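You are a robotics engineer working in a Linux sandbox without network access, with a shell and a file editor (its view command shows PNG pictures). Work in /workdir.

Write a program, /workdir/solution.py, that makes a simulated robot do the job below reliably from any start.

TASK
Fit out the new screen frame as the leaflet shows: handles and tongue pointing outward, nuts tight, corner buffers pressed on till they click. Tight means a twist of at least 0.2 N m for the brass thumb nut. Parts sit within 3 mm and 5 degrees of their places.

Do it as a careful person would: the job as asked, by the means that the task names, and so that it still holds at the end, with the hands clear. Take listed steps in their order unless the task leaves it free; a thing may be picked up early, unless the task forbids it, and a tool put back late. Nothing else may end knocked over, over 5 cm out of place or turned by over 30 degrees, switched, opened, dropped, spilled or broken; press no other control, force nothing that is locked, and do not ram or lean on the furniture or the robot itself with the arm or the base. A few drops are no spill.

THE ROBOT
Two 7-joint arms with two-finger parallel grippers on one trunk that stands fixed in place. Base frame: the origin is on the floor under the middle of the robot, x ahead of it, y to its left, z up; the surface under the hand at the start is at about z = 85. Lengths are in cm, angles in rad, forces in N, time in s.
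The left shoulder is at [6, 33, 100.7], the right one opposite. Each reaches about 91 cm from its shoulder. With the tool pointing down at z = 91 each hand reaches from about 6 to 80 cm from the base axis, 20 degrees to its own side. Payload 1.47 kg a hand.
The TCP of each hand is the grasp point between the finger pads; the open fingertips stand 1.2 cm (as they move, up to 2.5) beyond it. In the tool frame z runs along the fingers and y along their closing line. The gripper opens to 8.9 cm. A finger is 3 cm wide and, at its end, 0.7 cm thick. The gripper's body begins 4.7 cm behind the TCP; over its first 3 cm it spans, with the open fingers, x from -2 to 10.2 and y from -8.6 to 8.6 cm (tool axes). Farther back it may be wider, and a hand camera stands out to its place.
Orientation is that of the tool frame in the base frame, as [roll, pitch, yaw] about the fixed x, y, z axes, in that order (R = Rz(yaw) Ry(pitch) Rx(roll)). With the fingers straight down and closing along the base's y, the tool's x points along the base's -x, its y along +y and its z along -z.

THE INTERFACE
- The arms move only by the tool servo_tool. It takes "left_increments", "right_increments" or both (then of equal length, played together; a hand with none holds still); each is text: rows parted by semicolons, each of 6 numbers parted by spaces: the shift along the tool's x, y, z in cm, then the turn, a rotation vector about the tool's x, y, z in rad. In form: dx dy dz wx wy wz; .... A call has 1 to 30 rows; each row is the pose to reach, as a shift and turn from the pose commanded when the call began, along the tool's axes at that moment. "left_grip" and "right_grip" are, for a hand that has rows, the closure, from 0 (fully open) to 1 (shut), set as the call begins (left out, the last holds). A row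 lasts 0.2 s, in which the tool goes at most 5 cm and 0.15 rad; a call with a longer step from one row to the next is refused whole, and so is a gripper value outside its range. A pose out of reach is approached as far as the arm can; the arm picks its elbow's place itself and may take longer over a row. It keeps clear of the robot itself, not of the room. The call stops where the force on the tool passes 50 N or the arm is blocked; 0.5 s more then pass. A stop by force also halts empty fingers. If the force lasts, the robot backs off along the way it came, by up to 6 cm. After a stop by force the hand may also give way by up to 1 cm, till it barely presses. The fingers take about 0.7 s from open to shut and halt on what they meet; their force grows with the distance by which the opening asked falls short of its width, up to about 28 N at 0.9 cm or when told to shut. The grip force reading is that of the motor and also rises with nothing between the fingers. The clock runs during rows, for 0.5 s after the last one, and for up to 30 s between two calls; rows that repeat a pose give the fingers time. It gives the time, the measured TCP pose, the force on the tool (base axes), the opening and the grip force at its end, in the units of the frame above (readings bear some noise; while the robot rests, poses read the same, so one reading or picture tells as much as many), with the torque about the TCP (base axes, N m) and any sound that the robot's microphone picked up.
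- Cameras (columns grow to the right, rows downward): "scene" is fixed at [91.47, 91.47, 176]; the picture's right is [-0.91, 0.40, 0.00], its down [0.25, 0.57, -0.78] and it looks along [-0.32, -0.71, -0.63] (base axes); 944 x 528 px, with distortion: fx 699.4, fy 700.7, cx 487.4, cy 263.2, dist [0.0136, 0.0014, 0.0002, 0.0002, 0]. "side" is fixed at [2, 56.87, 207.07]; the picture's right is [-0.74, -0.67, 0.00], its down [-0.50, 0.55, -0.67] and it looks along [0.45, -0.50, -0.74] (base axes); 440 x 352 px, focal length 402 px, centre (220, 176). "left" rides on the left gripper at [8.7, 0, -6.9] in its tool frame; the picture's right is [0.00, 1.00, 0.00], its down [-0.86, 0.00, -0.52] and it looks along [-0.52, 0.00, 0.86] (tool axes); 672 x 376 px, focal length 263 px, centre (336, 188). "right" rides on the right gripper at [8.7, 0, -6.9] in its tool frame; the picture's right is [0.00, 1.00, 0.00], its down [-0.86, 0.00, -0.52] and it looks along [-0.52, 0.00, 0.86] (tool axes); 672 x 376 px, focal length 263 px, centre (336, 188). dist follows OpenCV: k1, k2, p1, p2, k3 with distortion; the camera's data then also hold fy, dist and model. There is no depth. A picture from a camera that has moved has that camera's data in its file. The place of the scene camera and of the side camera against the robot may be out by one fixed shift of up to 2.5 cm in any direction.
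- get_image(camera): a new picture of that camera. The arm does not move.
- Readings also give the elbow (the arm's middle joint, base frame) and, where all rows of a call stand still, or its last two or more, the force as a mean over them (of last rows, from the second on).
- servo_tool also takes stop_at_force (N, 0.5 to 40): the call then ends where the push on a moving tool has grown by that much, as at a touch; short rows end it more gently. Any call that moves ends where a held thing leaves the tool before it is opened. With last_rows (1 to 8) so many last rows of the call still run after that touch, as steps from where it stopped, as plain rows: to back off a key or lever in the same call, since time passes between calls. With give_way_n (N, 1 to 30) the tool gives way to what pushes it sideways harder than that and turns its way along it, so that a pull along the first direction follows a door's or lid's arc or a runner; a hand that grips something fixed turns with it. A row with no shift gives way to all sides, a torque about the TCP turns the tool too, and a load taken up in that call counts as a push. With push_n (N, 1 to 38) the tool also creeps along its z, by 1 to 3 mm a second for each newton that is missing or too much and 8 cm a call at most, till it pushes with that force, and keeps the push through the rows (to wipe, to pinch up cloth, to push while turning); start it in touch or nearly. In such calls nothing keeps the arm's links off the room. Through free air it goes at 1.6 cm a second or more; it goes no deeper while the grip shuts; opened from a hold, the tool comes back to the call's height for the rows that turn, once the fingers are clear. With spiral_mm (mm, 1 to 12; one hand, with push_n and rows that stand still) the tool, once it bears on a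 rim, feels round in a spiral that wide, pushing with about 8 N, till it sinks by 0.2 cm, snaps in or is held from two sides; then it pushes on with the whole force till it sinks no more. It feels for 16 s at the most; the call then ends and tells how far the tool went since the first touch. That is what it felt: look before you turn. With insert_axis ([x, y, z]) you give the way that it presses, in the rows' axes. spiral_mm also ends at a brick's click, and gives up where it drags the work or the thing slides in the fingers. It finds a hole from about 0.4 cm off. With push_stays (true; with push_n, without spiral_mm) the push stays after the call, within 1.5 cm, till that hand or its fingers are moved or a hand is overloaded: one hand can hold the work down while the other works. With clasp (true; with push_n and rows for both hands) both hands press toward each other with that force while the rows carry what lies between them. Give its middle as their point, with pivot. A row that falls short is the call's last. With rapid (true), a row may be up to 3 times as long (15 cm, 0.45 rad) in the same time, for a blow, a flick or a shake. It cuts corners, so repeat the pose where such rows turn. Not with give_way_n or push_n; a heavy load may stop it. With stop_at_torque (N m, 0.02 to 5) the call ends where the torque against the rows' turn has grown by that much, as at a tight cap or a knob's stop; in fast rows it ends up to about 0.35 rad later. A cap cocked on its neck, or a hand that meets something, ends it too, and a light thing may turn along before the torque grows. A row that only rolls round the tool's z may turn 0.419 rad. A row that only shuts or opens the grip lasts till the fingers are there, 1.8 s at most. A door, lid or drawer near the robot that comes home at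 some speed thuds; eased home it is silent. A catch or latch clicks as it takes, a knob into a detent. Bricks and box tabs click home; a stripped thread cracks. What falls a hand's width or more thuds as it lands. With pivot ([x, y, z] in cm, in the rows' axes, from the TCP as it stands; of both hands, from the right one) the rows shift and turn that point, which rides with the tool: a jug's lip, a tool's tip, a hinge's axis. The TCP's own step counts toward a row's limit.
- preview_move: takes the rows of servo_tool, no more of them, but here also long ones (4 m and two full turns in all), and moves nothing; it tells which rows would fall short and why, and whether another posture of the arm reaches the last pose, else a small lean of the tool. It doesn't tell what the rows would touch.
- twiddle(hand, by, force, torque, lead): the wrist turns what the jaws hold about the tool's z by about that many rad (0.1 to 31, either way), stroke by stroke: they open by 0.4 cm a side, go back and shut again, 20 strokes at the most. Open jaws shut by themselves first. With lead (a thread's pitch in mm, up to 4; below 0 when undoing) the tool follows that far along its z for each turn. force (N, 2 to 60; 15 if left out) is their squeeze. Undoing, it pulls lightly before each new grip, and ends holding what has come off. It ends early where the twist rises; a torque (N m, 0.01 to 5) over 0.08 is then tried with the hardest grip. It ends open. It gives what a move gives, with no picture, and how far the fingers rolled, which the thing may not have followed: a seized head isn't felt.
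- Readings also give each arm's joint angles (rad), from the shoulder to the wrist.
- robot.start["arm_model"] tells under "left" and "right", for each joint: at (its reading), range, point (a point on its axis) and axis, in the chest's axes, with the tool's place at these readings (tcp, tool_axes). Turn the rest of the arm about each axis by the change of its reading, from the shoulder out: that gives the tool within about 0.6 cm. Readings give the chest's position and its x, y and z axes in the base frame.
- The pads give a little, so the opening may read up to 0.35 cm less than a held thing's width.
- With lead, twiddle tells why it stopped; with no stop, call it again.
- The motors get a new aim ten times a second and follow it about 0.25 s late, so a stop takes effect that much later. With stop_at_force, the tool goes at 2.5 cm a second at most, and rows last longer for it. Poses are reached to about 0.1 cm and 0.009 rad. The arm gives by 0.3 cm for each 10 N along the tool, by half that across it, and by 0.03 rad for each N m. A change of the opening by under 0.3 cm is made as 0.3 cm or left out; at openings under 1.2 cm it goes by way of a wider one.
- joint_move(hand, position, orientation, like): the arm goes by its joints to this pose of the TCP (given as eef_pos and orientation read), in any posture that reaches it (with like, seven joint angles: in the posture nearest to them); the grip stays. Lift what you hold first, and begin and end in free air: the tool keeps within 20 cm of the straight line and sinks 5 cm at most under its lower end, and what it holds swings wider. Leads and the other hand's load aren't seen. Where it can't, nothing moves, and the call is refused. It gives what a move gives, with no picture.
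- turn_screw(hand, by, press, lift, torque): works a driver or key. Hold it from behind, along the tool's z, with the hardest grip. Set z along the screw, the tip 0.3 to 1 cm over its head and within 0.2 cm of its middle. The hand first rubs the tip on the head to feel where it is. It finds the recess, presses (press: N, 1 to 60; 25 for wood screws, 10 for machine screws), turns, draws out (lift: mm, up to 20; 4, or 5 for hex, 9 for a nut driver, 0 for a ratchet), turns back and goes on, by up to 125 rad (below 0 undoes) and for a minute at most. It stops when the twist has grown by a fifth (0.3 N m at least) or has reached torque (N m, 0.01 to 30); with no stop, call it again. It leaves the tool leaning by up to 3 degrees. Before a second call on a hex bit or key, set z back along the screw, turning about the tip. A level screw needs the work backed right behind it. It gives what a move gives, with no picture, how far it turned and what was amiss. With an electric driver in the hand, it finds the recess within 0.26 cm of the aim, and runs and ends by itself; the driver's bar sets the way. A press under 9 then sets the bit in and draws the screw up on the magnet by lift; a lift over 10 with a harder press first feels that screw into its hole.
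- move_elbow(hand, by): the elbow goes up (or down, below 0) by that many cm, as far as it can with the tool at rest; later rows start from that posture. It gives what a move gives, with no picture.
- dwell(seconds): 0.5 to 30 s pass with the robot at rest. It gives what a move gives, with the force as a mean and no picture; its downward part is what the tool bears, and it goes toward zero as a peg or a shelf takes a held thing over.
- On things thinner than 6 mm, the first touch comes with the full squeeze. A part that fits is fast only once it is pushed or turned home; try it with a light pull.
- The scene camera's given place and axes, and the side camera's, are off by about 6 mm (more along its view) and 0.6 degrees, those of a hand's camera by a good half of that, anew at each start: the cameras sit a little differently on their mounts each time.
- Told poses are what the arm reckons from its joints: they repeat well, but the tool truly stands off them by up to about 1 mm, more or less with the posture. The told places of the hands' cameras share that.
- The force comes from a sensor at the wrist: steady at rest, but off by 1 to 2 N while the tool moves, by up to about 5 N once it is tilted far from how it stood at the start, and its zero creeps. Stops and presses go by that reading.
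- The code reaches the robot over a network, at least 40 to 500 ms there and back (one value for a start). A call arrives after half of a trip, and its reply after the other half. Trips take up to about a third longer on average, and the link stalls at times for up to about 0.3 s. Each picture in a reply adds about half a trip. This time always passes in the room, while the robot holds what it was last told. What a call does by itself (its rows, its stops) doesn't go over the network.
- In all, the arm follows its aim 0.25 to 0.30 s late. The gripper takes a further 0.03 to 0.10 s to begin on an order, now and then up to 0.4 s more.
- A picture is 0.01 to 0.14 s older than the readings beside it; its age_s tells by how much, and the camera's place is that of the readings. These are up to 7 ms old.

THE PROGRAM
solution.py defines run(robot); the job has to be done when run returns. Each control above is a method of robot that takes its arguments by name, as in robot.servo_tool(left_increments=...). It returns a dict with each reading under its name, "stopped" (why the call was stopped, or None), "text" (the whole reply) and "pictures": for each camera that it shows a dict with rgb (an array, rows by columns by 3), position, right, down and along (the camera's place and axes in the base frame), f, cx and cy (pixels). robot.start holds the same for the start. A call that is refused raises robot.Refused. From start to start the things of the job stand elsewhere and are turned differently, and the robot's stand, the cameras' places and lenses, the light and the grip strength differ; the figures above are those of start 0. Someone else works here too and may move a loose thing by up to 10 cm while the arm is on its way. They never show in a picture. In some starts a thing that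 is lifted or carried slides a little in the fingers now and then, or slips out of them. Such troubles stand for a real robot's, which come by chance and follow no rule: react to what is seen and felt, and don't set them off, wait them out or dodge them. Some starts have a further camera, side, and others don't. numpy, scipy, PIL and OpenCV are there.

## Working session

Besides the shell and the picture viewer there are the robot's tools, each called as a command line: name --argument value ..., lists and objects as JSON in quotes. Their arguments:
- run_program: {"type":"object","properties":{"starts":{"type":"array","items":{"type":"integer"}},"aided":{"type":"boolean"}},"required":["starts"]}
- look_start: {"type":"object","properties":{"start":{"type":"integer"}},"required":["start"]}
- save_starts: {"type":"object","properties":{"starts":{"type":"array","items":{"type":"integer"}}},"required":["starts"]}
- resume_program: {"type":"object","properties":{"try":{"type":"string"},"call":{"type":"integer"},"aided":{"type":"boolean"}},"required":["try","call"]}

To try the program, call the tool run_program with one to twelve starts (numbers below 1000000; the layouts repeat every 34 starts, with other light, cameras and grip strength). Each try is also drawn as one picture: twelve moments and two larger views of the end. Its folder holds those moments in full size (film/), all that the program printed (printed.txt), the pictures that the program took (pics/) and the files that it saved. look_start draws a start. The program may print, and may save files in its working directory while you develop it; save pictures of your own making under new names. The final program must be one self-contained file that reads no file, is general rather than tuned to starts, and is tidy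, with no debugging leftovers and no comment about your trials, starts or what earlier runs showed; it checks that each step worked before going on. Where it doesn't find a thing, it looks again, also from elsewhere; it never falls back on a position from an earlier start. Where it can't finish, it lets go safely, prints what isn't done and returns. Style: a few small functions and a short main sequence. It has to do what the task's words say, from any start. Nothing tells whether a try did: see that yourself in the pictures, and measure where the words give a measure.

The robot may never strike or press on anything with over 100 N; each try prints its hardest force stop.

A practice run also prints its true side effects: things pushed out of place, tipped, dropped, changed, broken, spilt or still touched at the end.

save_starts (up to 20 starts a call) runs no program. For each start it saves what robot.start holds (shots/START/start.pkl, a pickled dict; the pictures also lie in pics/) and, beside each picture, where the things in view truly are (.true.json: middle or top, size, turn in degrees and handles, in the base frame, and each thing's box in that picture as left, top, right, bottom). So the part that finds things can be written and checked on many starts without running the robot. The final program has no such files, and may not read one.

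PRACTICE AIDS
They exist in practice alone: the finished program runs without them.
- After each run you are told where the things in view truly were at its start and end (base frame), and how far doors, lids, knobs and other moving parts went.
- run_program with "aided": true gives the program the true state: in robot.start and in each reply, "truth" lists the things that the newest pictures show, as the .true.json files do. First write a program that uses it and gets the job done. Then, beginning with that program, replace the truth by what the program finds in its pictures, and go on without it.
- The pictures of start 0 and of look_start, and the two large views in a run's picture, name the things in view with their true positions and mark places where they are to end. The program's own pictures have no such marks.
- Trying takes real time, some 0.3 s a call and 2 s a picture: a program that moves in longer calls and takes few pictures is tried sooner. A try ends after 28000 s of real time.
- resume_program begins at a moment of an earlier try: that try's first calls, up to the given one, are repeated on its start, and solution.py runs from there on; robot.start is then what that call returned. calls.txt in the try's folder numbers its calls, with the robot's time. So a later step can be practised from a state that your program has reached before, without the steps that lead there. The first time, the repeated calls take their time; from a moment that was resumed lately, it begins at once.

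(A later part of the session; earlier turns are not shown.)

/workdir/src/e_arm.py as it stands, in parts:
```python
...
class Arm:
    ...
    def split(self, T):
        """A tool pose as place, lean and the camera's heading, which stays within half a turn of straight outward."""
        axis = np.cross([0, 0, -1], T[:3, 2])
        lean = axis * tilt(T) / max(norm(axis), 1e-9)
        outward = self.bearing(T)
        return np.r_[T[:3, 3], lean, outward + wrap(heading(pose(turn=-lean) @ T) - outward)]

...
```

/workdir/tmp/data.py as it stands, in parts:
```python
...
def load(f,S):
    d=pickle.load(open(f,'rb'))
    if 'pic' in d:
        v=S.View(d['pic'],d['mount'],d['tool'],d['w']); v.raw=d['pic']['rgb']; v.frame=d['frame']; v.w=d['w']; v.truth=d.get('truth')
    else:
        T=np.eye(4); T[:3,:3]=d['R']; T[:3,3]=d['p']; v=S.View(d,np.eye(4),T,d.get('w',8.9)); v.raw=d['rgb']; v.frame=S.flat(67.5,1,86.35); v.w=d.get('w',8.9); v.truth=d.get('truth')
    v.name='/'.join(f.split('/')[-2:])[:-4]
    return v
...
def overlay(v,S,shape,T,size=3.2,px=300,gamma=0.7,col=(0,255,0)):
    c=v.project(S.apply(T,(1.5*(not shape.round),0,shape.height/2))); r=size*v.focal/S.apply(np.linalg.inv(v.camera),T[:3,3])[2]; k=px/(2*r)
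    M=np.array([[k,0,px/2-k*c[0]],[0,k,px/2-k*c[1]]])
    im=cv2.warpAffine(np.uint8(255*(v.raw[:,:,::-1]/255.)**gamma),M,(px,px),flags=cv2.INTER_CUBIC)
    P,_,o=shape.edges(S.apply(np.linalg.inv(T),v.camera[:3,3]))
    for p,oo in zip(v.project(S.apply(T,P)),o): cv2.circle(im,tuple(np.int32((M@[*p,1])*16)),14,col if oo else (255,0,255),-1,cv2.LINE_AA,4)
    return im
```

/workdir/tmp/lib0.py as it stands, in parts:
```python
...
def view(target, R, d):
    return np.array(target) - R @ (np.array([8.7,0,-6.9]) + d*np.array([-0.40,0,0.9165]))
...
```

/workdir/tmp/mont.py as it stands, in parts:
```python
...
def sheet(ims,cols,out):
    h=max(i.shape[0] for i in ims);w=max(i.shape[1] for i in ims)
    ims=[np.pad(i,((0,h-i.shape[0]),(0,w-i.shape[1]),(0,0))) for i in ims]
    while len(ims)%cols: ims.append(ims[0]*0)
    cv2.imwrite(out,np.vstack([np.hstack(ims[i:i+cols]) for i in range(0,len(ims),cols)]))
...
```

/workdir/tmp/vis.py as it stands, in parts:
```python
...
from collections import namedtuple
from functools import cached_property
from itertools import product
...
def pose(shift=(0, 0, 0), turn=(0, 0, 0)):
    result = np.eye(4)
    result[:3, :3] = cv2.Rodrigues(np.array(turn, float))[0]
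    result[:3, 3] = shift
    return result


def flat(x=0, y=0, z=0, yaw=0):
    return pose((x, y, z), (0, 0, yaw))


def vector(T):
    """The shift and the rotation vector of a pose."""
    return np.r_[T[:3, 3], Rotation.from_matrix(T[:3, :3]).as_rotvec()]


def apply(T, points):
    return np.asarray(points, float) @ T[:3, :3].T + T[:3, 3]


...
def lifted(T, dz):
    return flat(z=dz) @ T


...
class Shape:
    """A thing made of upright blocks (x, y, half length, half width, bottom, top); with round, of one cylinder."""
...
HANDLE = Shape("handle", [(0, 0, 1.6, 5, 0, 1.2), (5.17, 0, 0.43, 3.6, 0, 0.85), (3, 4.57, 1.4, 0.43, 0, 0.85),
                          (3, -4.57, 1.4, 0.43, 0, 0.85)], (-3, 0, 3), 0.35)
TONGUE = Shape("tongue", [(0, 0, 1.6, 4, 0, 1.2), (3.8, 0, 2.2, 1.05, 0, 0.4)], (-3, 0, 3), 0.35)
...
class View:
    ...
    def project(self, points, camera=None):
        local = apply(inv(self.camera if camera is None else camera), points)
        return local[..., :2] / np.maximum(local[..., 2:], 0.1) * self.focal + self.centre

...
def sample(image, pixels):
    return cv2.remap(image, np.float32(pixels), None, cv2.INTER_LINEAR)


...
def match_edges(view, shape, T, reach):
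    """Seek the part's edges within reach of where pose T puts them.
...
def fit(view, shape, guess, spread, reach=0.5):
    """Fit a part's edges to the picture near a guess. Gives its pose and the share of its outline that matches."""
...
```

View /workdir/tmp/a.png

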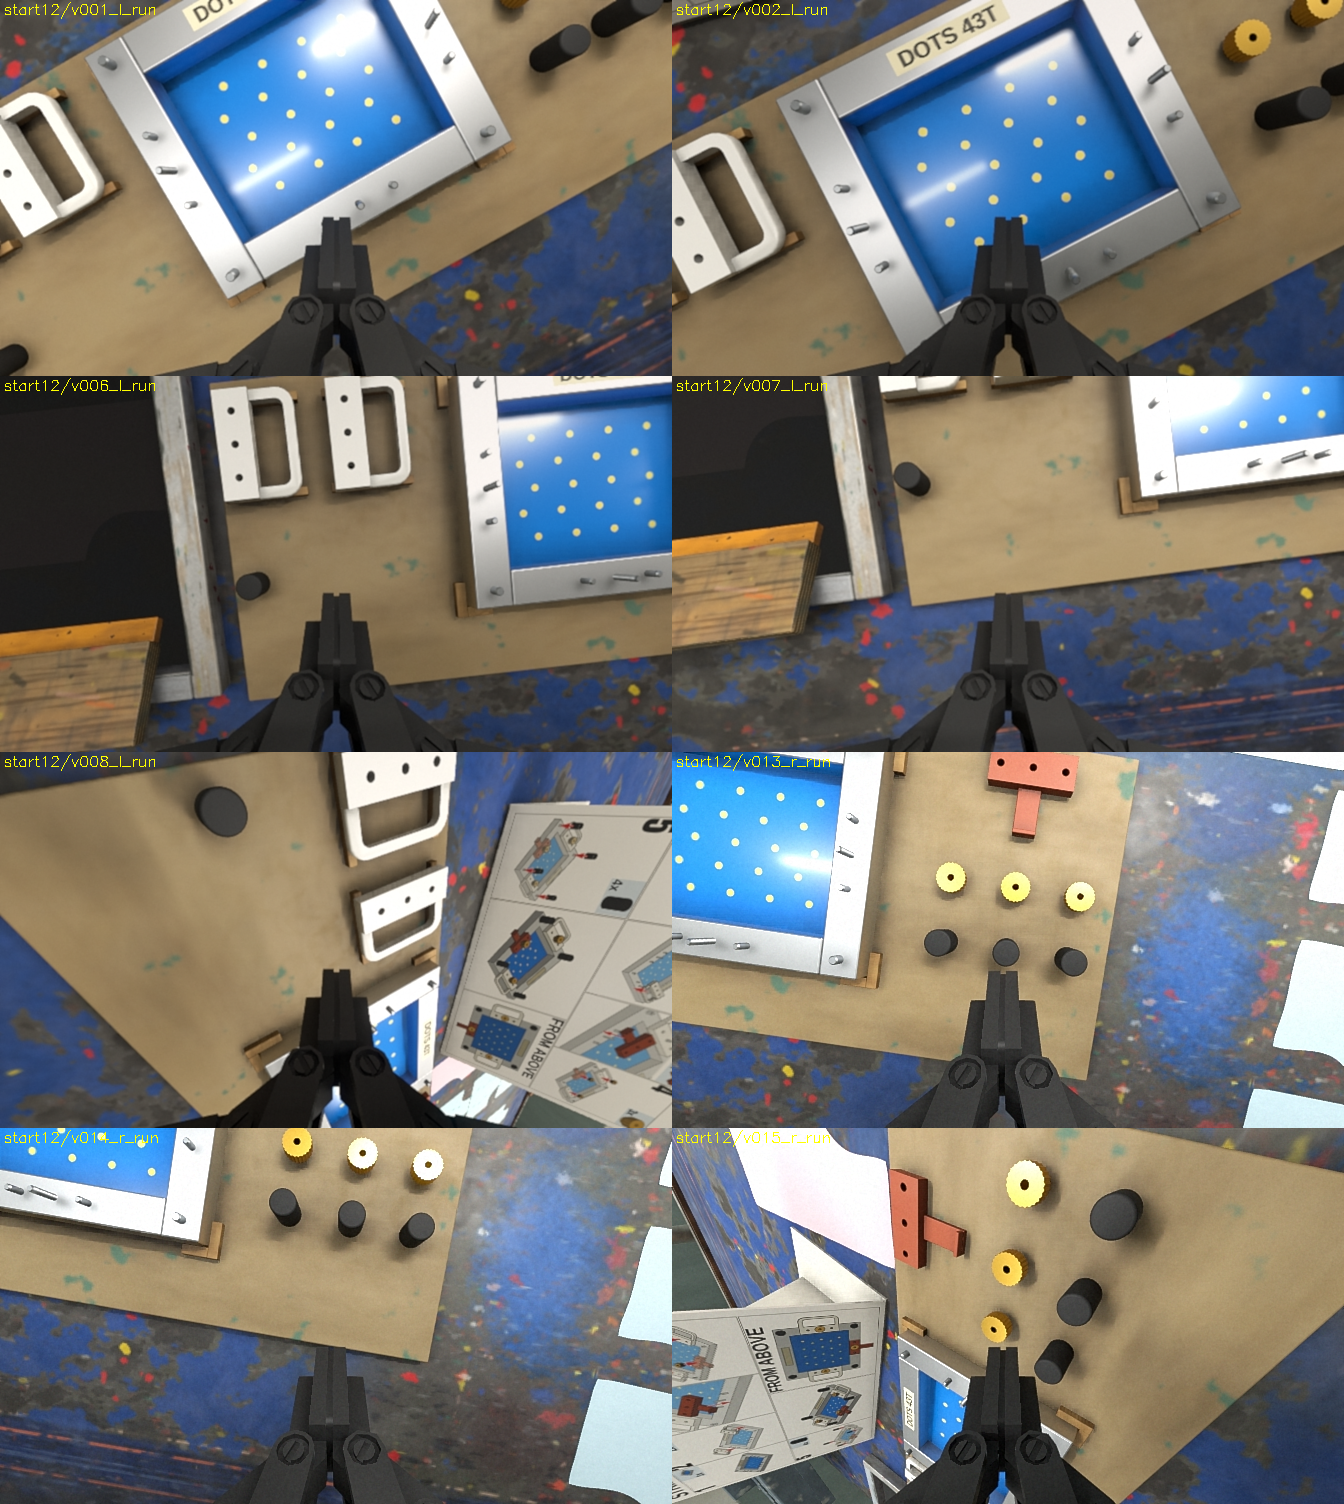

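```bash
cd /workdir; cat tmp/lib0.py; for r in 009 010 011 012 013 014; do echo "=== $r"; sed -n '/^def run/,$p' runs/${r}_start3/solution.py | head -60; done
```

```text
import time, pickle
import numpy as np, cv2
from scipy.spatial.transform import Rotation as Rot

class Arm:
    def __init__(s, robot, side):
        s.r, s.side = robot, side
        s.take(robot.start)
    def take(s, rep):
        s.rep = rep
        s.p = np.array(rep[s.side+'_eef_pos'])
        s.R = Rot.from_euler('xyz', rep[s.side+'_orientation']).as_matrix()
        s.q = np.array(rep[s.side+'_joint angles'])
        s.f = np.array(rep[s.side+'_wrist_force'])
        s.w = rep[s.side+'_grip_width']
        return rep
    def rows(s, p, R, step=4.0, turn=0.12):
        d = s.R.T @ (np.array(p)-s.p); w = Rot.from_matrix(s.R.T @ R).as_rotvec()
        n = max(1, int(np.ceil(max(np.linalg.norm(d)/step, np.linalg.norm(w)/turn))))
        return [np.r_[d, w]*(i+1)/n for i in range(n)]
    def servo(s, rows, grip=None, **kw):
        kw[s.side+'_increments'] = ';'.join(' '.join('%.5f' % v for v in r) for r in rows)
        if grip is not None: kw[s.side+'_grip'] = grip
        return s.take(s.r.servo_tool(**kw))
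    def move(s, p, R, grip=None, step=4.0, hold=0, **kw):
        while True:
            rows = s.rows(p, R, step)
            rows += [rows[-1]]*hold
            rep = s.servo(rows[:30], grip, **kw)
            if len(rows) <= 30 or rep['stopped']: break
        print(s.side, 'err', np.round(s.p-p, 2), np.round(Rot.from_matrix(s.R @ R.T).as_rotvec(), 3), 'q', s.q, 'f', s.f, 'w', s.w, rep['stopped'], 't', rep['time_s'])
        return rep
    def jump(s, p, R, like=None):
        kw = {} if like is None else dict(like=list(like))
        rep = s.take(s.r.joint_move(hand=s.side, position=[float(v) for v in p], orientation=[float(v) for v in Rot.from_matrix(R).as_euler('xyz')], **kw))
        print(s.side, 'jump', np.round(s.p-p, 2), 'q', s.q, rep['stopped'], 't', rep['time_s'])
        return rep

def down(yaw=0., lean=0., toward=0.):
    """yaw in degrees from camera-toward-robot; the tip leans `lean` degrees to azimuth `toward`."""
    t = np.radians(toward)
    return Rot.from_rotvec(np.radians(lean)*np.array([np.sin(t), -np.cos(t), 0])).as_matrix() @ Rot.from_euler('z', yaw, degrees=True).as_matrix() @ np.diag([-1., 1, -1])
LOG=[]
def snap(robot, arm, name):
    rep = robot.get_image(camera=arm.side)
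    pic = rep['pictures'][arm.side]
    pic = dict(pic); pic['p'] = arm.p; pic['R'] = arm.R; pic['q']=arm.q; pic['w']=arm.w; pic['truth']=rep.get('truth')
    pickle.dump(pic, open(name+'.pkl', 'wb'))
    return rep
import numpy as np
from scipy.spatial.transform import Rotation as Rot
def rot(v):
    a=np.linalg.norm(v)
    if a<1e-12: return np.eye(3)
    x,y,z=v/a; K=np.array([[0,-z,y],[z,0,-x],[-y,x,0]])
    return np.eye(3)+np.sin(a)*K+(1-np.cos(a))*K@K
class Kin:
    def __init__(s,start,side):
        m=start['arm_model'][side]; c=np.array(start['chest position'])
        s.at=np.array(m['at']); s.lim=np.array(m['range']); s.pt=np.array(m['point'])+c; s.ax=np.array(m['axis']); s.tcp=np.array(m['tcp'])+c; s.T=np.array(m['tool_axes']).T
    def fk(s,q):
        R=np.eye(3); t=np.zeros(3); A=[];P=[]
        for i in range(7):
            a=R@s.ax[i]; p=R@s.pt[i]+t; A.append(a);P.append(p)
            D=rot(a*(q[i]-s.at[i])); R=D@R; t=D@(t-p)+p
        p=R@s.tcp+t; A=np.array(A);P=np.array(P)
        return p,R@s.T,np.vstack([np.cross(A,p-P).T/30,A.T]),P
    def ik(s,p,R,q0,it=60):
        q=np.array(q0,float)
        for i in range(it):
            pp,RR,J,P=s.fk(q)
            e=np.r_[(p-pp)/30,Rot.from_matrix(R@RR.T).as_rotvec()]
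            if np.abs(e).max()<1e-4: break
            dq=J.T@np.linalg.solve(J@J.T+1e-3*np.eye(6),e)
            q+=dq*min(1,0.5/np.abs(dq).max())
        return q,np.abs(e).max()
def view(target, R, d):
    return np.array(target) - R @ (np.array([8.7,0,-6.9]) + d*np.array([-0.40,0,0.9165]))
def goto(robot, A, p, R):
    k=Kin(robot.start, A.side); best=None
    sh=k.pt[0]; az=np.arctan2(p[1]-sh[1],p[0]-sh[0])*k.ax[0][2]
    for q7 in (-2,0,2):
        q,e=k.ik(np.array(p,float),R,[az,0.4,0,1.3,0,1.2,q7])
        if e<1e-3 and np.all(q>k.lim[:,0]+.05) and np.all(q<k.lim[:,1]-.05):
            c=abs(q[2])+abs(q[4])
            if best is None or c<best[0]: best=(c,q)
    if best is None: print('no ik',p); return False
    t=time.time()
    try: A.jump(p,R,best[1])
    except robot.Refused as ex: print('refused',ex); return False
    print('   want',np.round(best[1],2),'real',round(time.time()-t,1))
    return True
np.set_printoptions(precision=3,suppress=True,linewidth=170)
def ext(w): return np.sqrt(5.5**2-(w/2-0.9)**2)-3.0
def tcp_for(c, R, w, tip_z):
    """TCP so that the lowest fingertip corner is at tip_z and the pad's grip patch is above c."""
    z=R[:,2]; tip=np.array([c[0],c[1],tip_z+1.5*abs(R[2,0])])
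    return tip-z*ext(w)
def fine(A,p,R,n=3,**kw):
    for i in range(n):
        A.move(p,R,hold=1,**kw)
        if np.linalg.norm(A.p-p)<0.03: break
def truth(robot,A,name,tag):
    rep=snap(robot,A,tag)
    for t in rep.get('truth',[]) if isinstance(rep.get('truth'),list) else []:
        if name in t['name']: print('   T',tag,t['name'],t['centre'],t['yaw'],t['tilt'])
    return rep
def clo(w): return float(np.clip(1-w/8.9,0,1))
def brief(A):
    r=A.rep; s=A.side
    extra={k:v for k,v in r.items() if not k.startswith('stopped in') and k not in ('text','pictures','truth','chest position','chest axes') and not k.startswith(('left_','right_')) and 'allow' not in k}
    print(' >',s,A.p,'f',A.f,'m',r[s+'_moment'],'w',A.w,r[s+'_grasp_force'],extra)
    known=tuple(k+':' for k in r)
    for l in r['text'].split('\n'):
        if not l.startswith(known) and l!=r['stopped']: print('   text:',l)
def Z(a): return Rot.from_euler('z',a,degrees=True).as_matrix()
def spiral(A,n,mm,rows=2):
    t=time.time()
    A.servo([np.zeros(6)]*rows,push_n=n,spiral_mm=mm,insert_axis=[float(v) for v in A.R.T@[0,0,-1]]); brief(A); print('   real',round(time.time()-t,1))
def press(A,n,rows=5):
    t=time.time()
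    A.servo([np.zeros(6)]*rows,push_n=n,insert_axis=[float(v) for v in A.R.T@[0,0,-1]]); brief(A); print('   real',round(time.time()-t,1))
def pick(robot,A,c,z0,Rm,w,opn,tag,name,up=6,tip=0.15):
    p=tcp_for(c,Rm,w,z0+tip)
    A.move(p+[0,0,up],Rm,grip=clo(opn)); A.move(p,Rm,step=1.5,hold=1)
    A.servo([np.zeros(6)],1.0); brief(A); truth(robot,A,name,tag+'a')
    g=A.R.T@(np.array([c[0],c[1],z0])-A.p); g[1]=0; Rg=A.R.copy()
    A.move(A.p+[0,0,up],Rm,step=1.5)
    return g,Rg
def roll(A,ang,dz=0,grip=None,wait=0,step=0.41,hold=0,**kw):
    n=int(np.ceil(abs(ang)/step))
    rows=[np.zeros(6)]*wait+[np.array([0,0,dz,0,0,ang])*(i+1)/n for i in range(n)]
    rows+=[rows[-1]]*hold
    t=time.time(); A.servo(rows,grip,**kw); print('  roll %.2f'%ang,A.p,'yaw %.3f'%np.arctan2(A.R[1,0],A.R[0,0]),'f',A.f,'m',A.rep[A.side+'_moment'],'w',A.w,A.rep['stopped'],round(time.time()-t,1))
=== 009
def run(robot):
    L, R = Arm(robot, 'left'), Arm(robot, 'right')
    try: press(L,15)
    except robot.Refused as e:
        print(e); L.move(L.p-[0,0,1],L.R,step=0.2,stop_at_force=15); brief(L)
    truth(robot,L,'handle','h5')
    L.servo([np.zeros(6)],clo(4.6)); L.move(L.p+[0,0,5],L.R); truth(robot,L,'handle','h6')
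    L.move([66,22,98],down(90))
    L.move([70,30,98],down(180,15))
    g,Rg=pick(robot,L,[74,34.5],87.0,down(180,25),3.2,5,'i','handle')
    Rm=Rg; p=np.array([67.5,-10.4,88.4])-Rm@g
    L.move(L.p+[0,0,1],Rm)
    L.move(p+[0,0,5.5],Rm)
    fine(L,p+[0,0,2.6],Rm,n=2); truth(robot,L,'handle','i3')
    L.move(p+[0,0,-.3],Rm,step=0.3,stop_at_force=6); brief(L); truth(robot,L,'handle','i4')
    spiral(L,12,3); truth(robot,L,'handle','i5')
=== 010
def run(robot):
    L, R = Arm(robot, 'left'), Arm(robot, 'right')
    L.servo([np.zeros(6)],clo(4.6)); L.move(L.p+[-2,0,6],L.R)
    L.move([45,35,105],down(180))
    goto(robot,R,[55,-25,105],down(180))
    g,Rg=pick(robot,R,[78,-25],86.2,down(180,15),8.0,8.9,'t','tongue')
    Rm=Rg; p=np.array([58.2,1.0,88.6])-Rm@g
    R.move(R.p+[0,0,2],Rm)
    R.move(p+[0,0,5.5],Rm)
    fine(R,p+[0,0,2.4],Rm,n=2); truth(robot,R,'tongue','t3')
    R.move(p+[0,0,-.3],Rm,step=0.3,stop_at_force=6); brief(R); print(R.p-p)
    if R.p[2]-p[2]>0.3: spiral(R,12,3)
    truth(robot,R,'tongue','t5')
    R.servo([np.zeros(6)],0); R.move(R.p+[0,0,6],R.R); truth(robot,R,'tongue','t6')
    R.move([64,-19,97],down(180))
    g,Rg=pick(robot,R,[67,-19],86.2,down(180),2.6,4.2,'n','nut',up=7,tip=0.3)
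    Rm=down(180); p=np.array([67.5,-10.3,90.5])-Rm@g
    R.move(p+[0,0,2],Rm)
    fine(R,p+[0,0,0.5],Rm,n=2); truth(robot,R,'nut','n3')
    R.move(p+[0,0,-1],Rm,step=0.2,stop_at_force=4); brief(R); print(R.p-p); truth(robot,R,'nut','n4')
=== 011
def run(robot):
    L, R = Arm(robot, 'left'), Arm(robot, 'right')
    R.move([67,-19,96],down(90))
    g,Rg=pick(robot,R,[67,-19],86.2,down(90),2.6,4.2,'n','nut',up=7,tip=0.4)
    Rm=down(120); p=np.array([67.5,-10.3,90.5])-Rm@g
    R.move(p+[0,0,2],Rm)
    fine(R,p+[0,0,0.5],Rm,n=2); truth(robot,R,'nut','n3')
    R.move(p+[0,0,-1],Rm,step=0.2,stop_at_force=4); brief(R); print(R.p-p); truth(robot,R,'nut','n4')
    t=time.time()
    R.take(robot.twiddle(hand='right',by=6.3,lead=1.0,torque=0.3)); brief(R); print(time.time()-t, R.q); truth(robot,R,'nut','n5')
=== 012
def run(robot):
    L, R = Arm(robot, 'left'), Arm(robot, 'right')
    print(R.rep.get("right joints allow a turn about the tool's z of"))
    roll(R,-1.0)
    for k in range(8):
        R.servo([np.zeros(6)],1.0)
        roll(R,4.6,0.073,stop_at_torque=0.1)
        st=R.rep['stopped']
        if k%2 or st: truth(robot,R,'nut','m%d'%k)
        if st: break
        R.servo([np.zeros(6)],clo(3.8))
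        roll(R,-4.6)
=== 013
def run(robot):
    L, R = Arm(robot, 'left'), Arm(robot, 'right')
    R.servo([np.zeros(6)],clo(3.8))
    roll(R,-3.6)
    R.servo([np.zeros(6)],1.0); brief(R)
    for k in range(12):
        roll(R,0.1,hold=1)
        if k%4==3: truth(robot,R,'nut','k%d'%k)
=== 014
def run(robot):
    L, R = Arm(robot, 'left'), Arm(robot, 'right')
    R.servo([np.zeros(6)],clo(3.8))
    roll(R,-3.6)
    for k in range(2):
        t=time.time()
        R.take(robot.twiddle(hand='right',by=6.3,lead=1.0,torque=0.3)); brief(R); print(time.time()-t, R.q); truth(robot,R,'nut','n5')
    R.move(R.p+[0,0,3],R.R)
    R.move([61,-25,97],down(135))
    R.move([61,-25,97],down(135,20,-45))
    g,Rg=pick(robot,R,[60.9,-25],86.2,down(135,20,-45),2.4,3.8,'b','buffer',up=7,tip=1.0)
    Rm=Z(55)@Rg; p=np.array([76.75,-10.3,88.6])-Rm@g
    R.move(p+[0,0,5],Rm)
    fine(R,p+[0,0,1.4],Rm,n=2); truth(robot,R,'buffer','b3')
    R.move(p+[0,0,-.5],Rm,step=0.2,stop_at_force=4); brief(R); print(R.p-p); truth(robot,R,'buffer','b4')
    for n in (8,14,22):
        R.move(p+[0,0,-.8],Rm,step=0.15,stop_at_force=n); brief(R); print(R.p-p); truth(robot,R,'buffer','b5%d'%n)
```

```bash
cd /workdir; grep -h -i -A1 "twiddle\|tw" runs/01[0-4]_start3/printed.txt | cut -c1-260 | head -40; grep -h twiddle runs/01*_start3/calls.txt | cut -c1-200| sort | uniq | head
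```

```text
 > right [ 67.42 -10.3   92.72] f [0.1 0.2 0.2] m [-0.03, 0.01, 0.0] w 4.05 0.1 {'stopped': 'the twist at the wrist rose to the torque asked for', 'time_s': 231.2, 'fingers rolled': 0.785, 'strokes': 2}
48.637900829315186 [ 0.951  1.025 -1.206  1.117  0.932  1.522 -0.614]
--
 > right [ 67.44 -10.28  92.72] f [0.1 0.3 0.3] m [-0.04, 0.01, 0.01] w 3.85 0.1 {'stopped': 'the twist at the wrist rose to the torque asked for', 'time_s': 243.1, 'fingers rolled': 0.017, 'strokes': 2}
37.668641567230225 [ 0.949  1.016 -1.19   1.119  0.916  1.513 -0.545]
107 231.2 s twiddle
109 243.1 s twiddle
74 156.3 s twiddle
```

```bash
cd /workdir; cat runs/011_start3/printed.txt | cut -c1-330 | tail -12; tail -5 runs/011_start3/calls.txt; cat runs/014_start3/printed.txt | cut -c1-300 | tail -32
```

```text
   T n3 brass thumb nut [66.9, -31.0, 87.0] -90.0 0
right err [-0.03 -0.04  0.92] [0.002 0.    0.   ] q [ 0.571  0.728 -0.363  1.14   0.248  1.316  1.278] f [-0.1  0.   0.4] w 2.68 stopped in row 6 (right hand): the force on the tool changed by as much as was asked; the commanded pose now lies on the row's line, as far along as the tool got t 128.3
 > right [ 67.51 -10.4   93.26] f [-0.1  0.   0.4] m [-0.02, 0.01, 0.0] w 2.68 27.7 {'stopped': "stopped in row 6 (right hand): the force on the tool changed by as much as was asked; the commanded pose now lies on the row's line, as far along as the tool got", 'time_s': 128.3}
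[-0.027 -0.036 -0.08 ]
   T n4 brass thumb nut [67.5, -10.3, 91.2] -60.0 0
   T n4 brass thumb nut [66.9, -25.0, 87.0] -90.0 0
   T n4 brass thumb nut [66.9, -31.0, 87.0] -90.0 0
 > right [ 67.47 -10.3   93.16] f [ 0.1 -0.1 -0.1] m [0.02, 0.01, 0.0] w 4.11 0.0 {'stopped': None, 'time_s': 156.3, 'fingers rolled': 6.301, 'strokes': 4}
78.28354287147522 [ 0.499  0.719 -0.244  1.133  0.178  1.316  1.339]
   T n5 brass thumb nut [67.5, -10.3, 91.1] -61.0 0
   T n5 brass thumb nut [66.9, -25.0, 87.0] -90.0 0
   T n5 brass thumb nut [66.9, -31.0, 87.0] -90.0 0
71 126.4 s get_image
72 128.3 s servo_tool
73 128.4 s get_image
74 156.3 s twiddle
75 156.4 s get_image
   T b3 corner buffer [61.0, 34.5, 87.8] -90.0 0
   T b3 corner buffer [60.9, -19.0, 87.8] -90.0 0
   T b3 corner buffer [76.8, -10.3, 91.6] -35.0 0
   T b3 corner buffer [60.9, -31.0, 87.8] -90.0 0
right err [-0.01  0.03  1.24] [-0.002  0.001 -0.003] q [ 0.951  1.105 -1.251  1.15   1.117  1.168 -0.297] f [-0.3  0.5  0. ] w 2.24 stopped in row 7 (right hand): the force on the tool changed by as much as was asked; the commanded pose now lies on the row's line, as far along as the tool got t 260.
 > right [ 75.94 -10.42  93.17] f [-0.3  0.5  0. ] m [-0.03, 0.04, -0.01] w 2.24 27.8 {'stopped': "stopped in row 7 (right hand): the force on the tool changed by as much as was asked; the commanded pose now lies on the row's line, as far along as the tool got", 'time_s': 260.9}
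[-0.01   0.028  0.74 ]
   T b4 corner buffer [61.0, 34.5, 87.8] -90.0 0
   T b4 corner buffer [60.9, -19.0, 87.8] -90.0 0
   T b4 corner buffer [76.8, -10.3, 90.9] -35.0 0
   T b4 corner buffer [60.9, -31.0, 87.8] -90.0 0
right err [-0.02  0.01  0.92] [-0.001 -0.001 -0.002] q [ 0.955  1.107 -1.241  1.162  1.115  1.152 -0.3  ] f [-0.3  0.2  1.1] w 2.35 stopped in row 10 (right hand): the force on the tool changed by as much as was asked; the commanded pose now lies on the row's line, as far along as the tool got t 263
 > right [ 75.93 -10.44  92.55] f [-0.3  0.2  1.1] m [-0.03, 0.0, 0.0] w 2.35 27.5 {'stopped': "stopped in row 10 (right hand): the force on the tool changed by as much as was asked; the commanded pose now lies on the row's line, as far along as the tool got", 'time_s': 263.8}
[-0.02   0.008  0.12 ]
   T b58 corner buffer [61.0, 34.5, 87.8] -90.0 0
   T b58 corner buffer [60.9, -19.0, 87.8] -90.0 0
   T b58 corner buffer [76.8, -10.3, 90.3] -35.0 0
   T b58 corner buffer [60.9, -31.0, 87.8] -90.0 0
right err [-0.01  0.02  0.89] [-0.001 -0.002  0.006] q [ 0.955  1.105 -1.236  1.164  1.115  1.145 -0.312] f [-6.7 -1.3 11.2] w 2.35 None t 266.1
 > right [ 75.94 -10.43  92.52] f [-6.7 -1.3 11.2] m [-0.04, 0.15, 0.0] w 2.35 27.9 {'stopped': None, 'time_s': 266.1}
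[-0.01   0.018  0.09 ]
   T b514 corner buffer [61.0, 34.5, 87.8] -90.0 0
   T b514 corner buffer [60.9, -19.0, 87.8] -90.0 0
   T b514 corner buffer [76.8, -10.3, 90.3] -35.0 0
   T b514 corner buffer [60.9, -31.0, 87.8] -90.0 0
right err [-0.01  0.01  0.78] [ 0.001 -0.013 -0.001] q [ 0.963  1.105 -1.234  1.18   1.119  1.129 -0.311] f [-11.5  -1.9  20.1] w 2.35 None t 268.1
 > right [ 75.94 -10.44  92.41] f [-11.5  -1.9  20.1] m [0.01, 0.12, 0.05] w 2.35 27.6 {'stopped': None, 'time_s': 268.1, 'heard': 'snap'}
[-0.01   0.008 -0.02 ]
   T b522 corner buffer [61.0, 34.5, 87.8] -90.0 0
   T b522 corner buffer [60.9, -19.0, 87.8] -90.0 0
   T b522 corner buffer [76.8, -10.3, 90.2] -35.0 0
   T b522 corner buffer [60.9, -31.0, 87.8] -90.0 0
```

```bash
cd /workdir; cat > tmp/t.py <<'E'
import sys,time; sys.path[:0]=['/workdir/tmp']
import vis as S; from vis import *; from data import *; from mont import sheet
np.set_printoptions(precision=2,suppress=True,linewidth=200)
ims=[]
for f,sh,t in [(f'016_start13/v006_l_run',HANDLE,(74,24.2,87,-np.pi/2)),(f'015_start4/lhandle0',HANDLE,(74,24.2,87,-np.pi/2)),(f'015_start5/lhandle1',HANDLE,(74,24.2,93.5,-np.pi/2)),(f'015_start4/rtongue0',TONGUE,(78,-25,86.2,np.pi))]:
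    v=load(f'runs/{f}.pkl',S)
    T,q=max((fit(v,sh,flat(*t)@flat(a,b),np.array([1,1,.6,.05,.05,.1])) for a in (-.6,0,.6) for b in (-.6,0,.6)),key=lambda r:r[1]); print(f,vector(inv(flat(*t))@T),q)
    ims.append(overlay(v,S,sh,T,6.5,640))
sheet(ims,2,'tmp/a.png')
E
cat src/[a-d]_*.py > tmp/vis.py; python3 tmp/t.py
```

```text
016_start13/v006_l_run [-0.06  0.03  0.01  0.03 -0.    0.  ] 0.7364341085271318
015_start4/lhandle0 [-0.2  -0.19  0.07  0.    0.02  0.  ] 0.9699248120300752
015_start5/lhandle1 [ 0.02 -0.06  0.17 -0.01  0.01 -0.  ] 0.9537037037037037
015_start4/rtongue0 [ 0.25 -0.41 -0.17  0.   -0.02  0.  ] 0.9711538461538461
```

View /workdir/tmp/a.png

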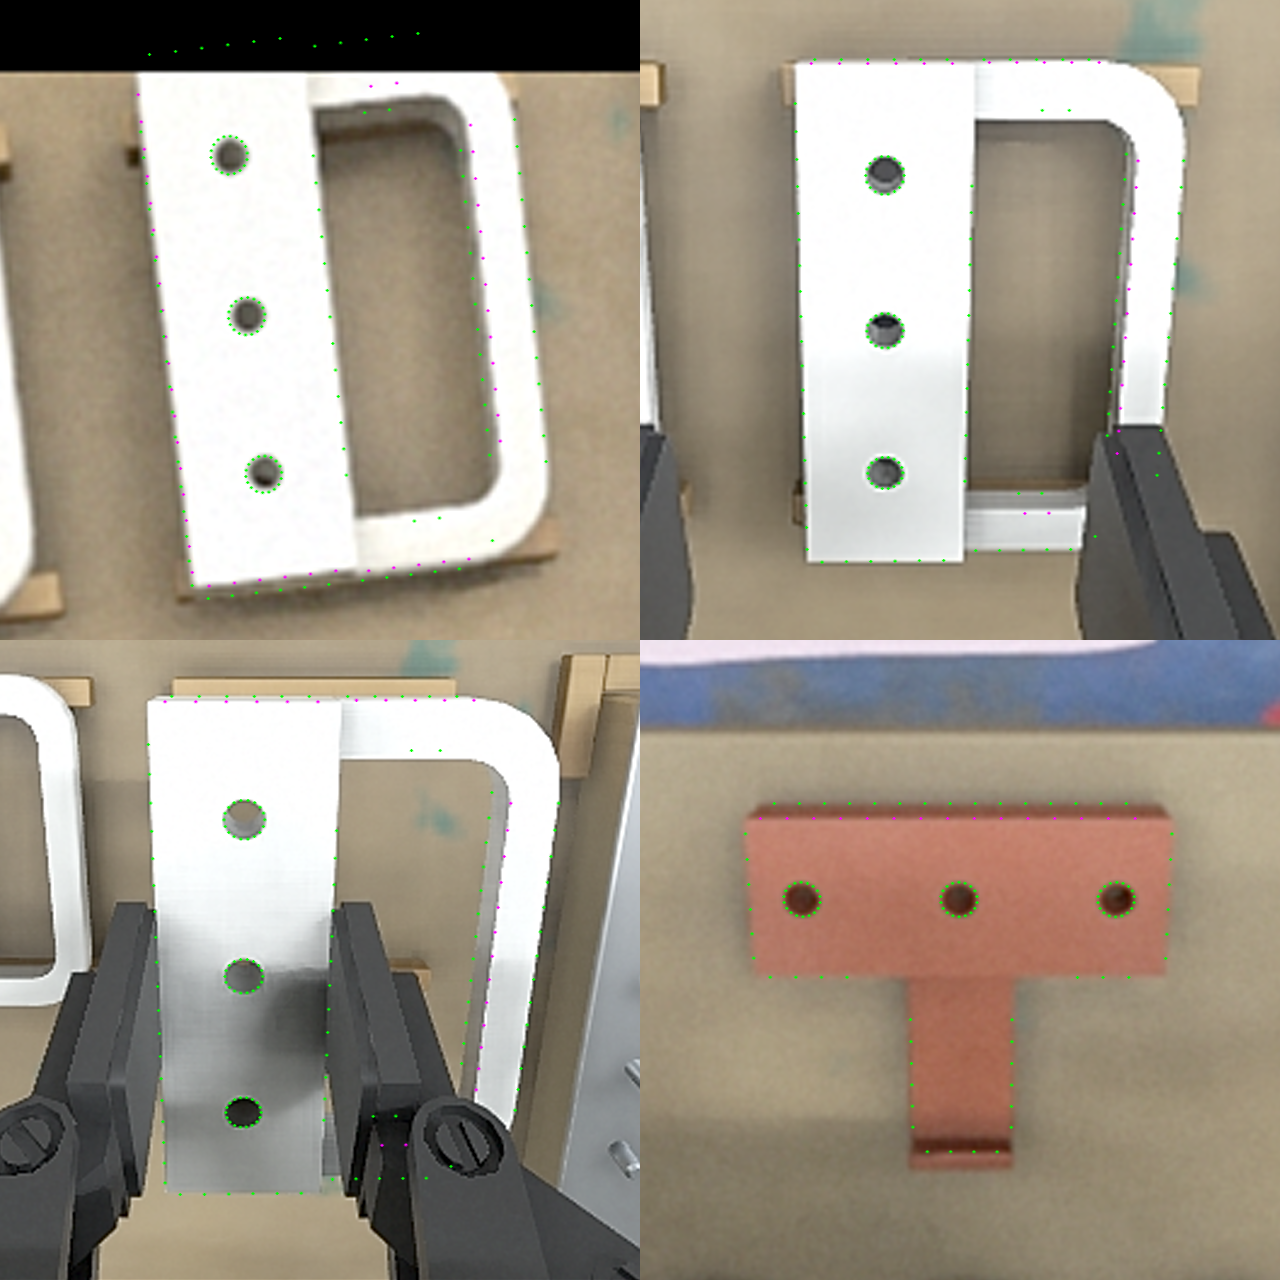

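```bash
cd /workdir; cat > tmp/t.py <<'E'
import sys,time; sys.path[:0]=['/workdir/tmp']
import vis as S; from vis import *; from data import *; from mont import sheet
np.set_printoptions(precision=2,suppress=True,linewidth=200)
def prep(lst,sh):
    out=[]
    for f,t in lst:
        v=load(f'runs/{f}.pkl',S)
        T,q=max((fit(v,sh,flat(*t)@flat(a,b),np.array([1,1,.6,.05,.05,.1])) for a,b in ((0,0),(.5,0),(-.5,0),(0,.5),(0,-.5))),key=lambda r:r[1]); out.append((v,T))
    return out
def score(sh,d):
    r=[]
    for v,T in d:
        *_,off,o=match_edges(v,sh,T,0); r.append(np.minimum(off[o],1.5).mean())
    return np.mean(r)
H=prep([(f'015_start{s}/lhandle0',(74,24.2,87,-np.pi/2)) for s in (4,5,6,7)]+[(f'016_start{s}/v008_l_run',(74,24.2,87,-np.pi/2)) for s in (12,13,14)]+[(f'015_start{s}/lhandle1',(74,24.2,93.5,-np.pi/2)) for s in (4,5,6,7)],HANDLE)
res=[]
for xo,w,h,b,yo in product((5.5,5.6,5.7),(.8,.9,1,1.1),(.7,.8,.9,1,1.1),(0,.1,.2),(4.9,5)):
    sh=Shape('h',[(0,0,1.6,5,0,1.2),(xo-w/2,0,w/2,3.5,b,h),(3,yo-w/2,1.4,w/2,b,h),(3,-yo+w/2,1.4,w/2,b,h)],(-3,0,3),.35)
    res.append((round(score(sh,H),4),xo,w,h,b,yo))
print(score(HANDLE,H),sorted(res)[:6])
G=prep([(f'015_start{s}/rtongue0',(78,-25,86.2,np.pi)) for s in (4,5,6,7)]+[(f'016_start{s}/v015_r_run',(78,-25,86.2,np.pi)) for s in (12,13,14,15,16)],TONGUE)
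res=[]
for xo,w,h,hl in product((5.8,5.9,6,6.1,6.2),(1,1.05,1.1,1.15),(.3,.4,.5,.6),(.6,.8,1,1.2)):
    sh=Shape('h',[(0,0,1.6,4,0,1.2),((xo+1.6)/2,0,(xo-1.6)/2,w,0,h),(xo-.15,0,.15,w,0,hl)],(-3,0,3),.35)
    sh.rims=np.array([r for r in sh.rims if not (r[4]==1 and r[0]>5 and r[3]==h)])
    res.append((round(score(sh,G),4),xo,w,h,hl))
print(score(TONGUE,G),sorted(res)[:6])
E
time python3 tmp/t.py
```

```text
0.35006549429760475 [(np.float64(0.3668), 5.6, 0.9, 0.9, 0.1, 5), (np.float64(0.3711), 5.6, 0.9, 0.8, 0.1, 5), (np.float64(0.3712), 5.7, 1, 0.7, 0.1, 5), (np.float64(0.372), 5.6, 0.9, 0.9, 0.1, 4.9), (np.float64(0.3838), 5.6, 0.9, 0.9, 0.2, 5), (np.float64(0.3881), 5.6, 0.9, 0.8, 0.2, 5)]
0.5392628205128205 [(np.float64(0.5061), 6, 1.1, 0.5, 1), (np.float64(0.5131), 6, 1.1, 0.4, 1), (np.float64(0.5195), 5.9, 1.1, 0.5, 1.2), (np.float64(0.5198), 5.9, 1.1, 0.5, 0.6), (np.float64(0.523), 6, 1.1, 0.5, 0.8), (np.float64(0.5243), 6, 1.05, 0.6, 1)]
real	0m9.842s
user	0m9.770s
sys	0m0.143s
```

```bash
cd /workdir; cat > src/b_things.py <<'E'

# ---------------------------------------------------------------- the things

TABLE_Z = 85
TABLE, BOARD, STRIPS, FRAME_TOP, PLATE_TOP, STUD_TOP, CARRY = -1.4, -0.2, 0.6, 2.2, 3.4, 4.1, 6.2  # above the mesh
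DOTS = np.array([(2.435 * row, (-1) ** row * y, 0)
                 for row in range(-2, 3) for y in (-6.44, -2.6, 1.245, 5.1)])
DOWN = np.diag([1., -1, -1, 1])  # fingers down, camera toward +x
FINGER = [(0, 0.7), (0.75, 0.8), (1.5, 1), (2.25, 1.25), (3, 1.5), (4.2, 2.4), (6, 3.8)]  # from tip, thickness
GRIPPER_BODY = list(product((-2, 4, 10.2), (-8.6, -4, 0, 4, 8.6), [-4.7]))


def fingertip(opening):
    """How far the fingertips stand beyond the TCP."""
    return np.sqrt(5.5 ** 2 - (opening / 2 - 0.9) ** 2) - 3


def finger(opening, side):
    """Points on one finger, in the tool's axes."""
    return np.array([(x, side * (opening / 2 + y), fingertip(opening) - back) for back, thick in FINGER
                     for y in (0, thick) for x in np.linspace(-1.5, 1.5, 5)])


@dataclass(eq=False)
class Shape:
    """A thing made of upright blocks (x, y, half length, half width, bottom, top); if round, of one cylinder."""
    name: str
    blocks: np.ndarray
    round: bool = False
    holes: tuple = ()  # their places along y
    bore: float = 0  # their radius
    span: float = 0  # its width between the fingers
    turn: float = 0  # the heading of a hand that grips it
    tips: float = 0.2  # how far above its underside the fingertips stay

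    def __post_init__(self):
        self.radius, self.bottom, self.height = self.blocks[0][2] * self.round, *self.blocks[0][4:]
        self.blocks, self.opening = np.array(self.blocks), min(self.span + 1.6, 8.9)

    def gap(self, points):
        """How far points in its own axes lie beside or above it; below zero inside."""
        out = abs(points[..., None, :2] - self.blocks[:, :2]) - self.blocks[:, 2:4] + self.radius
        beside = norm(np.maximum(out, 0), axis=-1) + np.minimum(out.max(-1), 0) - self.radius
        return np.maximum(beside, points[..., 2:] - self.blocks[:, 5]).min(-1)

    @cached_property
    def rims(self):
        """Rows of x, y, bottom, top, outward x and outward y along its walls, and 1 for those of a hole."""
        ring = np.exp(np.arange(36) * np.pi / 18 * 1j)
        rows = [(self.bore * n.real, y + self.bore * n.imag, self.bottom, self.height, -n.real, -n.imag, 1)
                for y in self.holes for n in ring[::2]]
        if self.round:
            return np.array(rows + [(self.radius * n.real, self.radius * n.imag, self.bottom, self.height,
                                     n.real, n.imag, 0) for n in ring])
        for (x, y, long, wide, *heights), side in product(self.blocks, (1, -1)):
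            rows += [(x + side * long, y + t, *heights, side, 0, 0) for t in np.arange(0.3 - wide, wide - 0.2, 0.5)]
            rows += [(x + t, y + side * wide, *heights, 0, side, 0) for t in np.arange(0.3 - long, long - 0.2, 0.5)]
        return np.array([r for r in rows if r[6] or self.gap(np.array([r[0] + r[4], r[1] + r[5], -9])) > 0.9])

    def edges(self, eye):
        """The edges that an eye sees: points, directions, and which of them outline the thing or a hole."""
        found = []
        outward, hole = self.rims[:, 4:] * [1, 1, 0], self.rims[:, 6] > 0
        for top in (1, 0):
            points = self.rims[:, [0, 1, 2 + top]]
            face = (eye[2] > points[:, 2]) == top
            wall = (((eye - points) * outward).sum(1) > 0) & ~hole
            found.append(np.c_[points, np.cross(outward, [0, 0, 1]), face != wall][face | wall])
        if self.round and norm(eye[:2]) > 3 * self.radius:
            angles = np.arctan2(eye[1], eye[0]) + np.arccos(self.radius / norm(eye[:2])) * np.array([1, -1])
            found.append([(self.radius * np.cos(a), self.radius * np.sin(a), z, 0, 0, 1, 1)
                          for a in angles for z in np.arange(self.bottom + 0.4, self.height - 0.3, 0.4)])
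        found = np.vstack(found)
        return found[:, :3], found[:, 3:6], found[:, 6] > 0

    @cached_property
    def grips(self):
        """Tool poses, in its own axes, that grip it; the first ones are upright, the rest lean."""
        leans = np.radians([0, 10, 20, 30, 40] if self.round else [0, *range(-15, 0, 5), *range(5, 40, 5)])
        turns = [0] if self.round else [self.turn, self.turn + np.pi]
        return [flat(z=self.tips + 1.5 * abs(np.sin(lean)), yaw=turn) @ pose(turn=(0, -lean, 0)) @ DOWN
                @ flat(z=-fingertip(self.span)) for lean in leans for turn in turns]


HANDLE = Shape("handle", [(0, 0, 1.6, 5, 0, 1.2), (5.17, 0, 0.43, 3.6, 0, 0.85), (3, 4.47, 1.4, 0.53, 0, 0.85),
                          (3, -4.47, 1.4, 0.53, 0, 0.85)], holes=(-3, 0, 3), bore=0.35, span=3.2, turn=np.pi / 2)
TONGUE = Shape("tongue", [(0, 0, 1.6, 4, 0, 1.2), (3.8, 0, 2.2, 1.1, 0, 0.5)], holes=(-3, 0, 3), bore=0.35, span=8)
NUT = Shape("nut", [(0, 0, 1.34, 1.34, 0.55, 1.58)], round=True, holes=(0,), bore=0.27, span=2.6, tips=0.4)
BUFFER = Shape("buffer", [(0, 0, 1.18, 1.18, 0, 3.05)], round=True, span=2.3, tips=1)

STUDS = {"first": (0, 11.3, np.pi / 2), "second": (0, -11.3, -np.pi / 2), "near": (-9.3, 0, np.pi)}
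PEGS = list(product((9.3, -9.3), (-11.3, 11.3)))
WORKBOARD = Shape("board", [(-2.5, 0, 16, 36, TABLE, BOARD)])
FRAME = Shape("frame", [(0, y, 11, 1.7, 0, FRAME_TOP) for y in (11.3, -11.3)]
              + [(x, 0, 1.7, 13, 0, FRAME_TOP) for x in (9.3, -9.3)]
              + [(x, y, 0.3, 0.3, 0, STUD_TOP) for x, y, _ in STUDS.values()]
              + [(x, y, half, half, 0, top) for x, y in PEGS for half, top in ((0.4, 3), (2.9, 1.2))])

Thing = namedtuple("Thing", "shape pose")
E
cat > src/d_parts.py <<'E'

def likeness(view, shape):
    """How much each pixel has the part's colour, from 0 to 1."""
    red, green, blue = cv2.split(view.rgb + 1)
    high, low = view.rgb.max(2) + 1, view.rgb.min(2) + 1
    tests = {HANDLE: [(low / high - 0.8) / 0.08, (low - 90) / 50],
             TONGUE: [(0.74 - green / red) / 0.07, (blue / green - 0.5) / 0.1],
             NUT: [np.maximum((0.66 - blue / green) / 0.1, (green - 220) / 20), (green / red - 0.58) / 0.07],
             BUFFER: [(100 - high) / 20, (low / high - 0.68) / 0.1]}[shape]
    return np.clip(np.minimum(*tests), 0, 1) * view.open


def colour_peaks(view, shape, level):
    """Poses on the plane z = 0 of level at which the picture has the part's colour and form, the best first."""
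    cell = 0.25
    grid = np.stack(np.meshgrid(np.arange(-28, 15, cell), np.arange(-46, 46, cell), [0]), -1)[:, :, 0]
    colour = likeness(view, shape)
    plan = np.min([sample(colour, view.project(apply(lifted(level, z), grid)))
                   for z in [shape.height] + [0.2] * shape.round], 0)
    patch = np.stack(np.meshgrid(*[np.arange(-8, 8.1, cell)] * 2, [0]), -1)[:, :, 0]
    yaws, scores = np.arange(1 if shape.round else 36) * np.pi / 18, []
    for yaw in yaws:
        gap = shape.gap(apply(flat(z=-9, yaw=-yaw), patch))
        inside, around = gap < 0, (gap > 0.3) & (gap < 1)
        scores.append(cv2.filter2D(plan, -1, inside / inside.sum() - around / around.sum()))
    best, turned = np.max(scores, 0), yaws[np.argmax(scores, 0)]
    peaks = (best > 0.35) & (best == cv2.dilate(best, np.ones((11, 11))))
    return [level @ flat(*grid[peaks][i], turned[peaks][i]) for i in np.argsort(-best[peaks])]


def match_edges(view, shape, T, reach):
    """Seek the part's edges within reach of where pose T puts them.

    Gives the edge points, their normals in the picture, the pixels found, how far off these lie (inf where
    no edge shows) and which points are on an outline.
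    """
    points, directions, outline = shape.edges(apply(inv(T), view.camera[:3, 3]))
    pixels = view.project(apply(T, points))
    along = view.project(apply(T, points + 0.1 * directions)) - pixels
    normals = along[:, ::-1] * [1, -1] / norm(along, axis=1, keepdims=True).clip(1e-6)
    reach = max(1.5, reach * view.focal / max(5, apply(inv(view.camera), T[:3, 3])[2]))
    steps = np.arange(-reach - 1, reach + 1.1, 0.25)
    profile = sample(view.tone, pixels[:, None] + steps[:, None] * normals[:, None])
    slope = norm(profile[:, 6:] - profile[:, :-6], axis=2)
    crest = (slope[:, 1:-1] >= slope[:, 2:]) & (slope[:, 1:-1] > slope[:, :-2]) & (slope[:, 1:-1] > 0.45)
    merit = crest * np.sqrt(slope[:, 1:-1]) * np.exp(-(steps[4:-4] / reach) ** 2)
    offsets = steps[4:-4][merit.argmax(1)]
    shown = sample(view.open, pixels[:, None] + 2 * np.array([[-1], [1]]) * normals[:, None]).min(1) > 0.99
    found = pixels + offsets[:, None] * normals
    return [a[shown] for a in (points, normals, found, np.where(merit.max(1) > 0, abs(offsets), np.inf), outline)]


def quality(view, shape, T):
    """The share of a part's outline that the picture shows at pose T; zero if its top has another colour."""
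    *_, off, outline = match_edges(view, shape, T, 0)
    top = view.project(apply(T, [[(0.8 * np.cos(a), 0.8 * np.sin(a), shape.height) for a in range(19)]]))
    if sample(likeness(view, shape), top).sum() <= 0.4 * sample(view.open, top).sum():
        return 0
    return (off[outline] <= 1.1).sum() / max(outline.sum(), 25 if shape.round else 70)


def fit(view, shape, guess, rise):
    """Fit a part's edges to the picture near a guess whose height may be out by rise."""
    spread = np.array([1, 1, rise] + ([0.01, 0.01, 0.01] if shape.round else [rise / 4, rise / 4, 0.2]))
    x = np.zeros(6)
    for reach in (0.5, 0.3, 0.2, 0.12, 0.07):
        points, normals, found, off, _ = match_edges(view, shape, guess @ pose(x[:3], x[3:]), reach)
        if np.isfinite(off).sum() < 12:
            return guess

        def errors(x):
            miss = ((view.project(apply(guess @ pose(x[:3], x[3:]), points)) - found) * normals).sum(1)
            miss = miss[np.isfinite(off)] / (0.5 + 4 * reach)
            return np.r_[np.sign(miss) * np.sqrt(np.log1p(miss ** 2)), x / spread]

        x = least_squares(errors, x, x_scale=spread, max_nfev=12).x
    return guess @ pose(x[:3], x[3:])


def locate(view, shape, guess, rise, enough=0.6):
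    """The part's pose near a guess, or None. While the match is poor, places round the guess are tried too."""
    best = None
    for x, y in product((0, -0.6, 0.6), repeat=2):
        T = fit(view, shape, guess @ flat(x, y), rise)
        match = quality(view, shape, T)
        if match > enough:
            best, enough = T, match
        if match > 0.85:
            break
    return best
E
sed -i 's/^from functools import cached_property/from dataclasses import dataclass\nfrom functools import cached_property/' src/a_geometry.py
cat src/[a-d]_*.py > tmp/vis.py
cat > tmp/t.py <<'E'
import sys,time; sys.path[:0]=['/workdir/tmp']
import vis as S; from vis import *; from data import *; from mont import sheet
np.set_printoptions(precision=2,suppress=True,linewidth=200)
TR={HANDLE:[(74,24.2,87),(74,34.5,87)],TONGUE:[(78,-25,86.2)],NUT:[(67,-19,86.2),(67,-25,86.2),(67,-31,86.2)],BUFFER:[(61,-19,86.2),(61,-25,86.2),(61,-31,86.2),(61,34.5,86.2)]}
out={sh:([],[]) for sh in TR}
t0=time.time()
for s in range(12,24):
  for k in ('006_l','007_l','013_r','014_r'):
    v=load(f'runs/016_start{s}/v{k}_run.pkl',S)
    for sh in TR:
        for g in colour_peaks(v,sh,lifted(v.frame,BOARD))[:8]:
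            T=fit(v,sh,g,.3); q=quality(v,sh,T)
            d=[norm(T[:2,3]-t[:2]) for t in TR[sh]]; e=T[:3,3]-TR[sh][np.argmin(d)]
            out[sh][min(d)>2].append((round(float(q),2),s,k,(T[:3,3] if min(d)>2 else e).round(1).tolist()))
print(time.time()-t0)
for sh in TR:
    print(sh.name,len(out[sh][0]),'true worst',sorted(out[sh][0])[:7]); print('   false',len(out[sh][1]),sorted(out[sh][1])[::-1][:4])
E
python3 tmp/t.py
```

```text
Traceback (most recent call last):
  File "/workdir/tmp/t.py", line 14, in <module>
    out[sh][min(d)>2].append((round(float(q),2),s,k,(T[:3,3] if min(d)>2 else e).round(1).tolist()))
    ~~~~~~~^^^^^^^^^^
TypeError: tuple indices must be integers or slices, not numpy.bool
```

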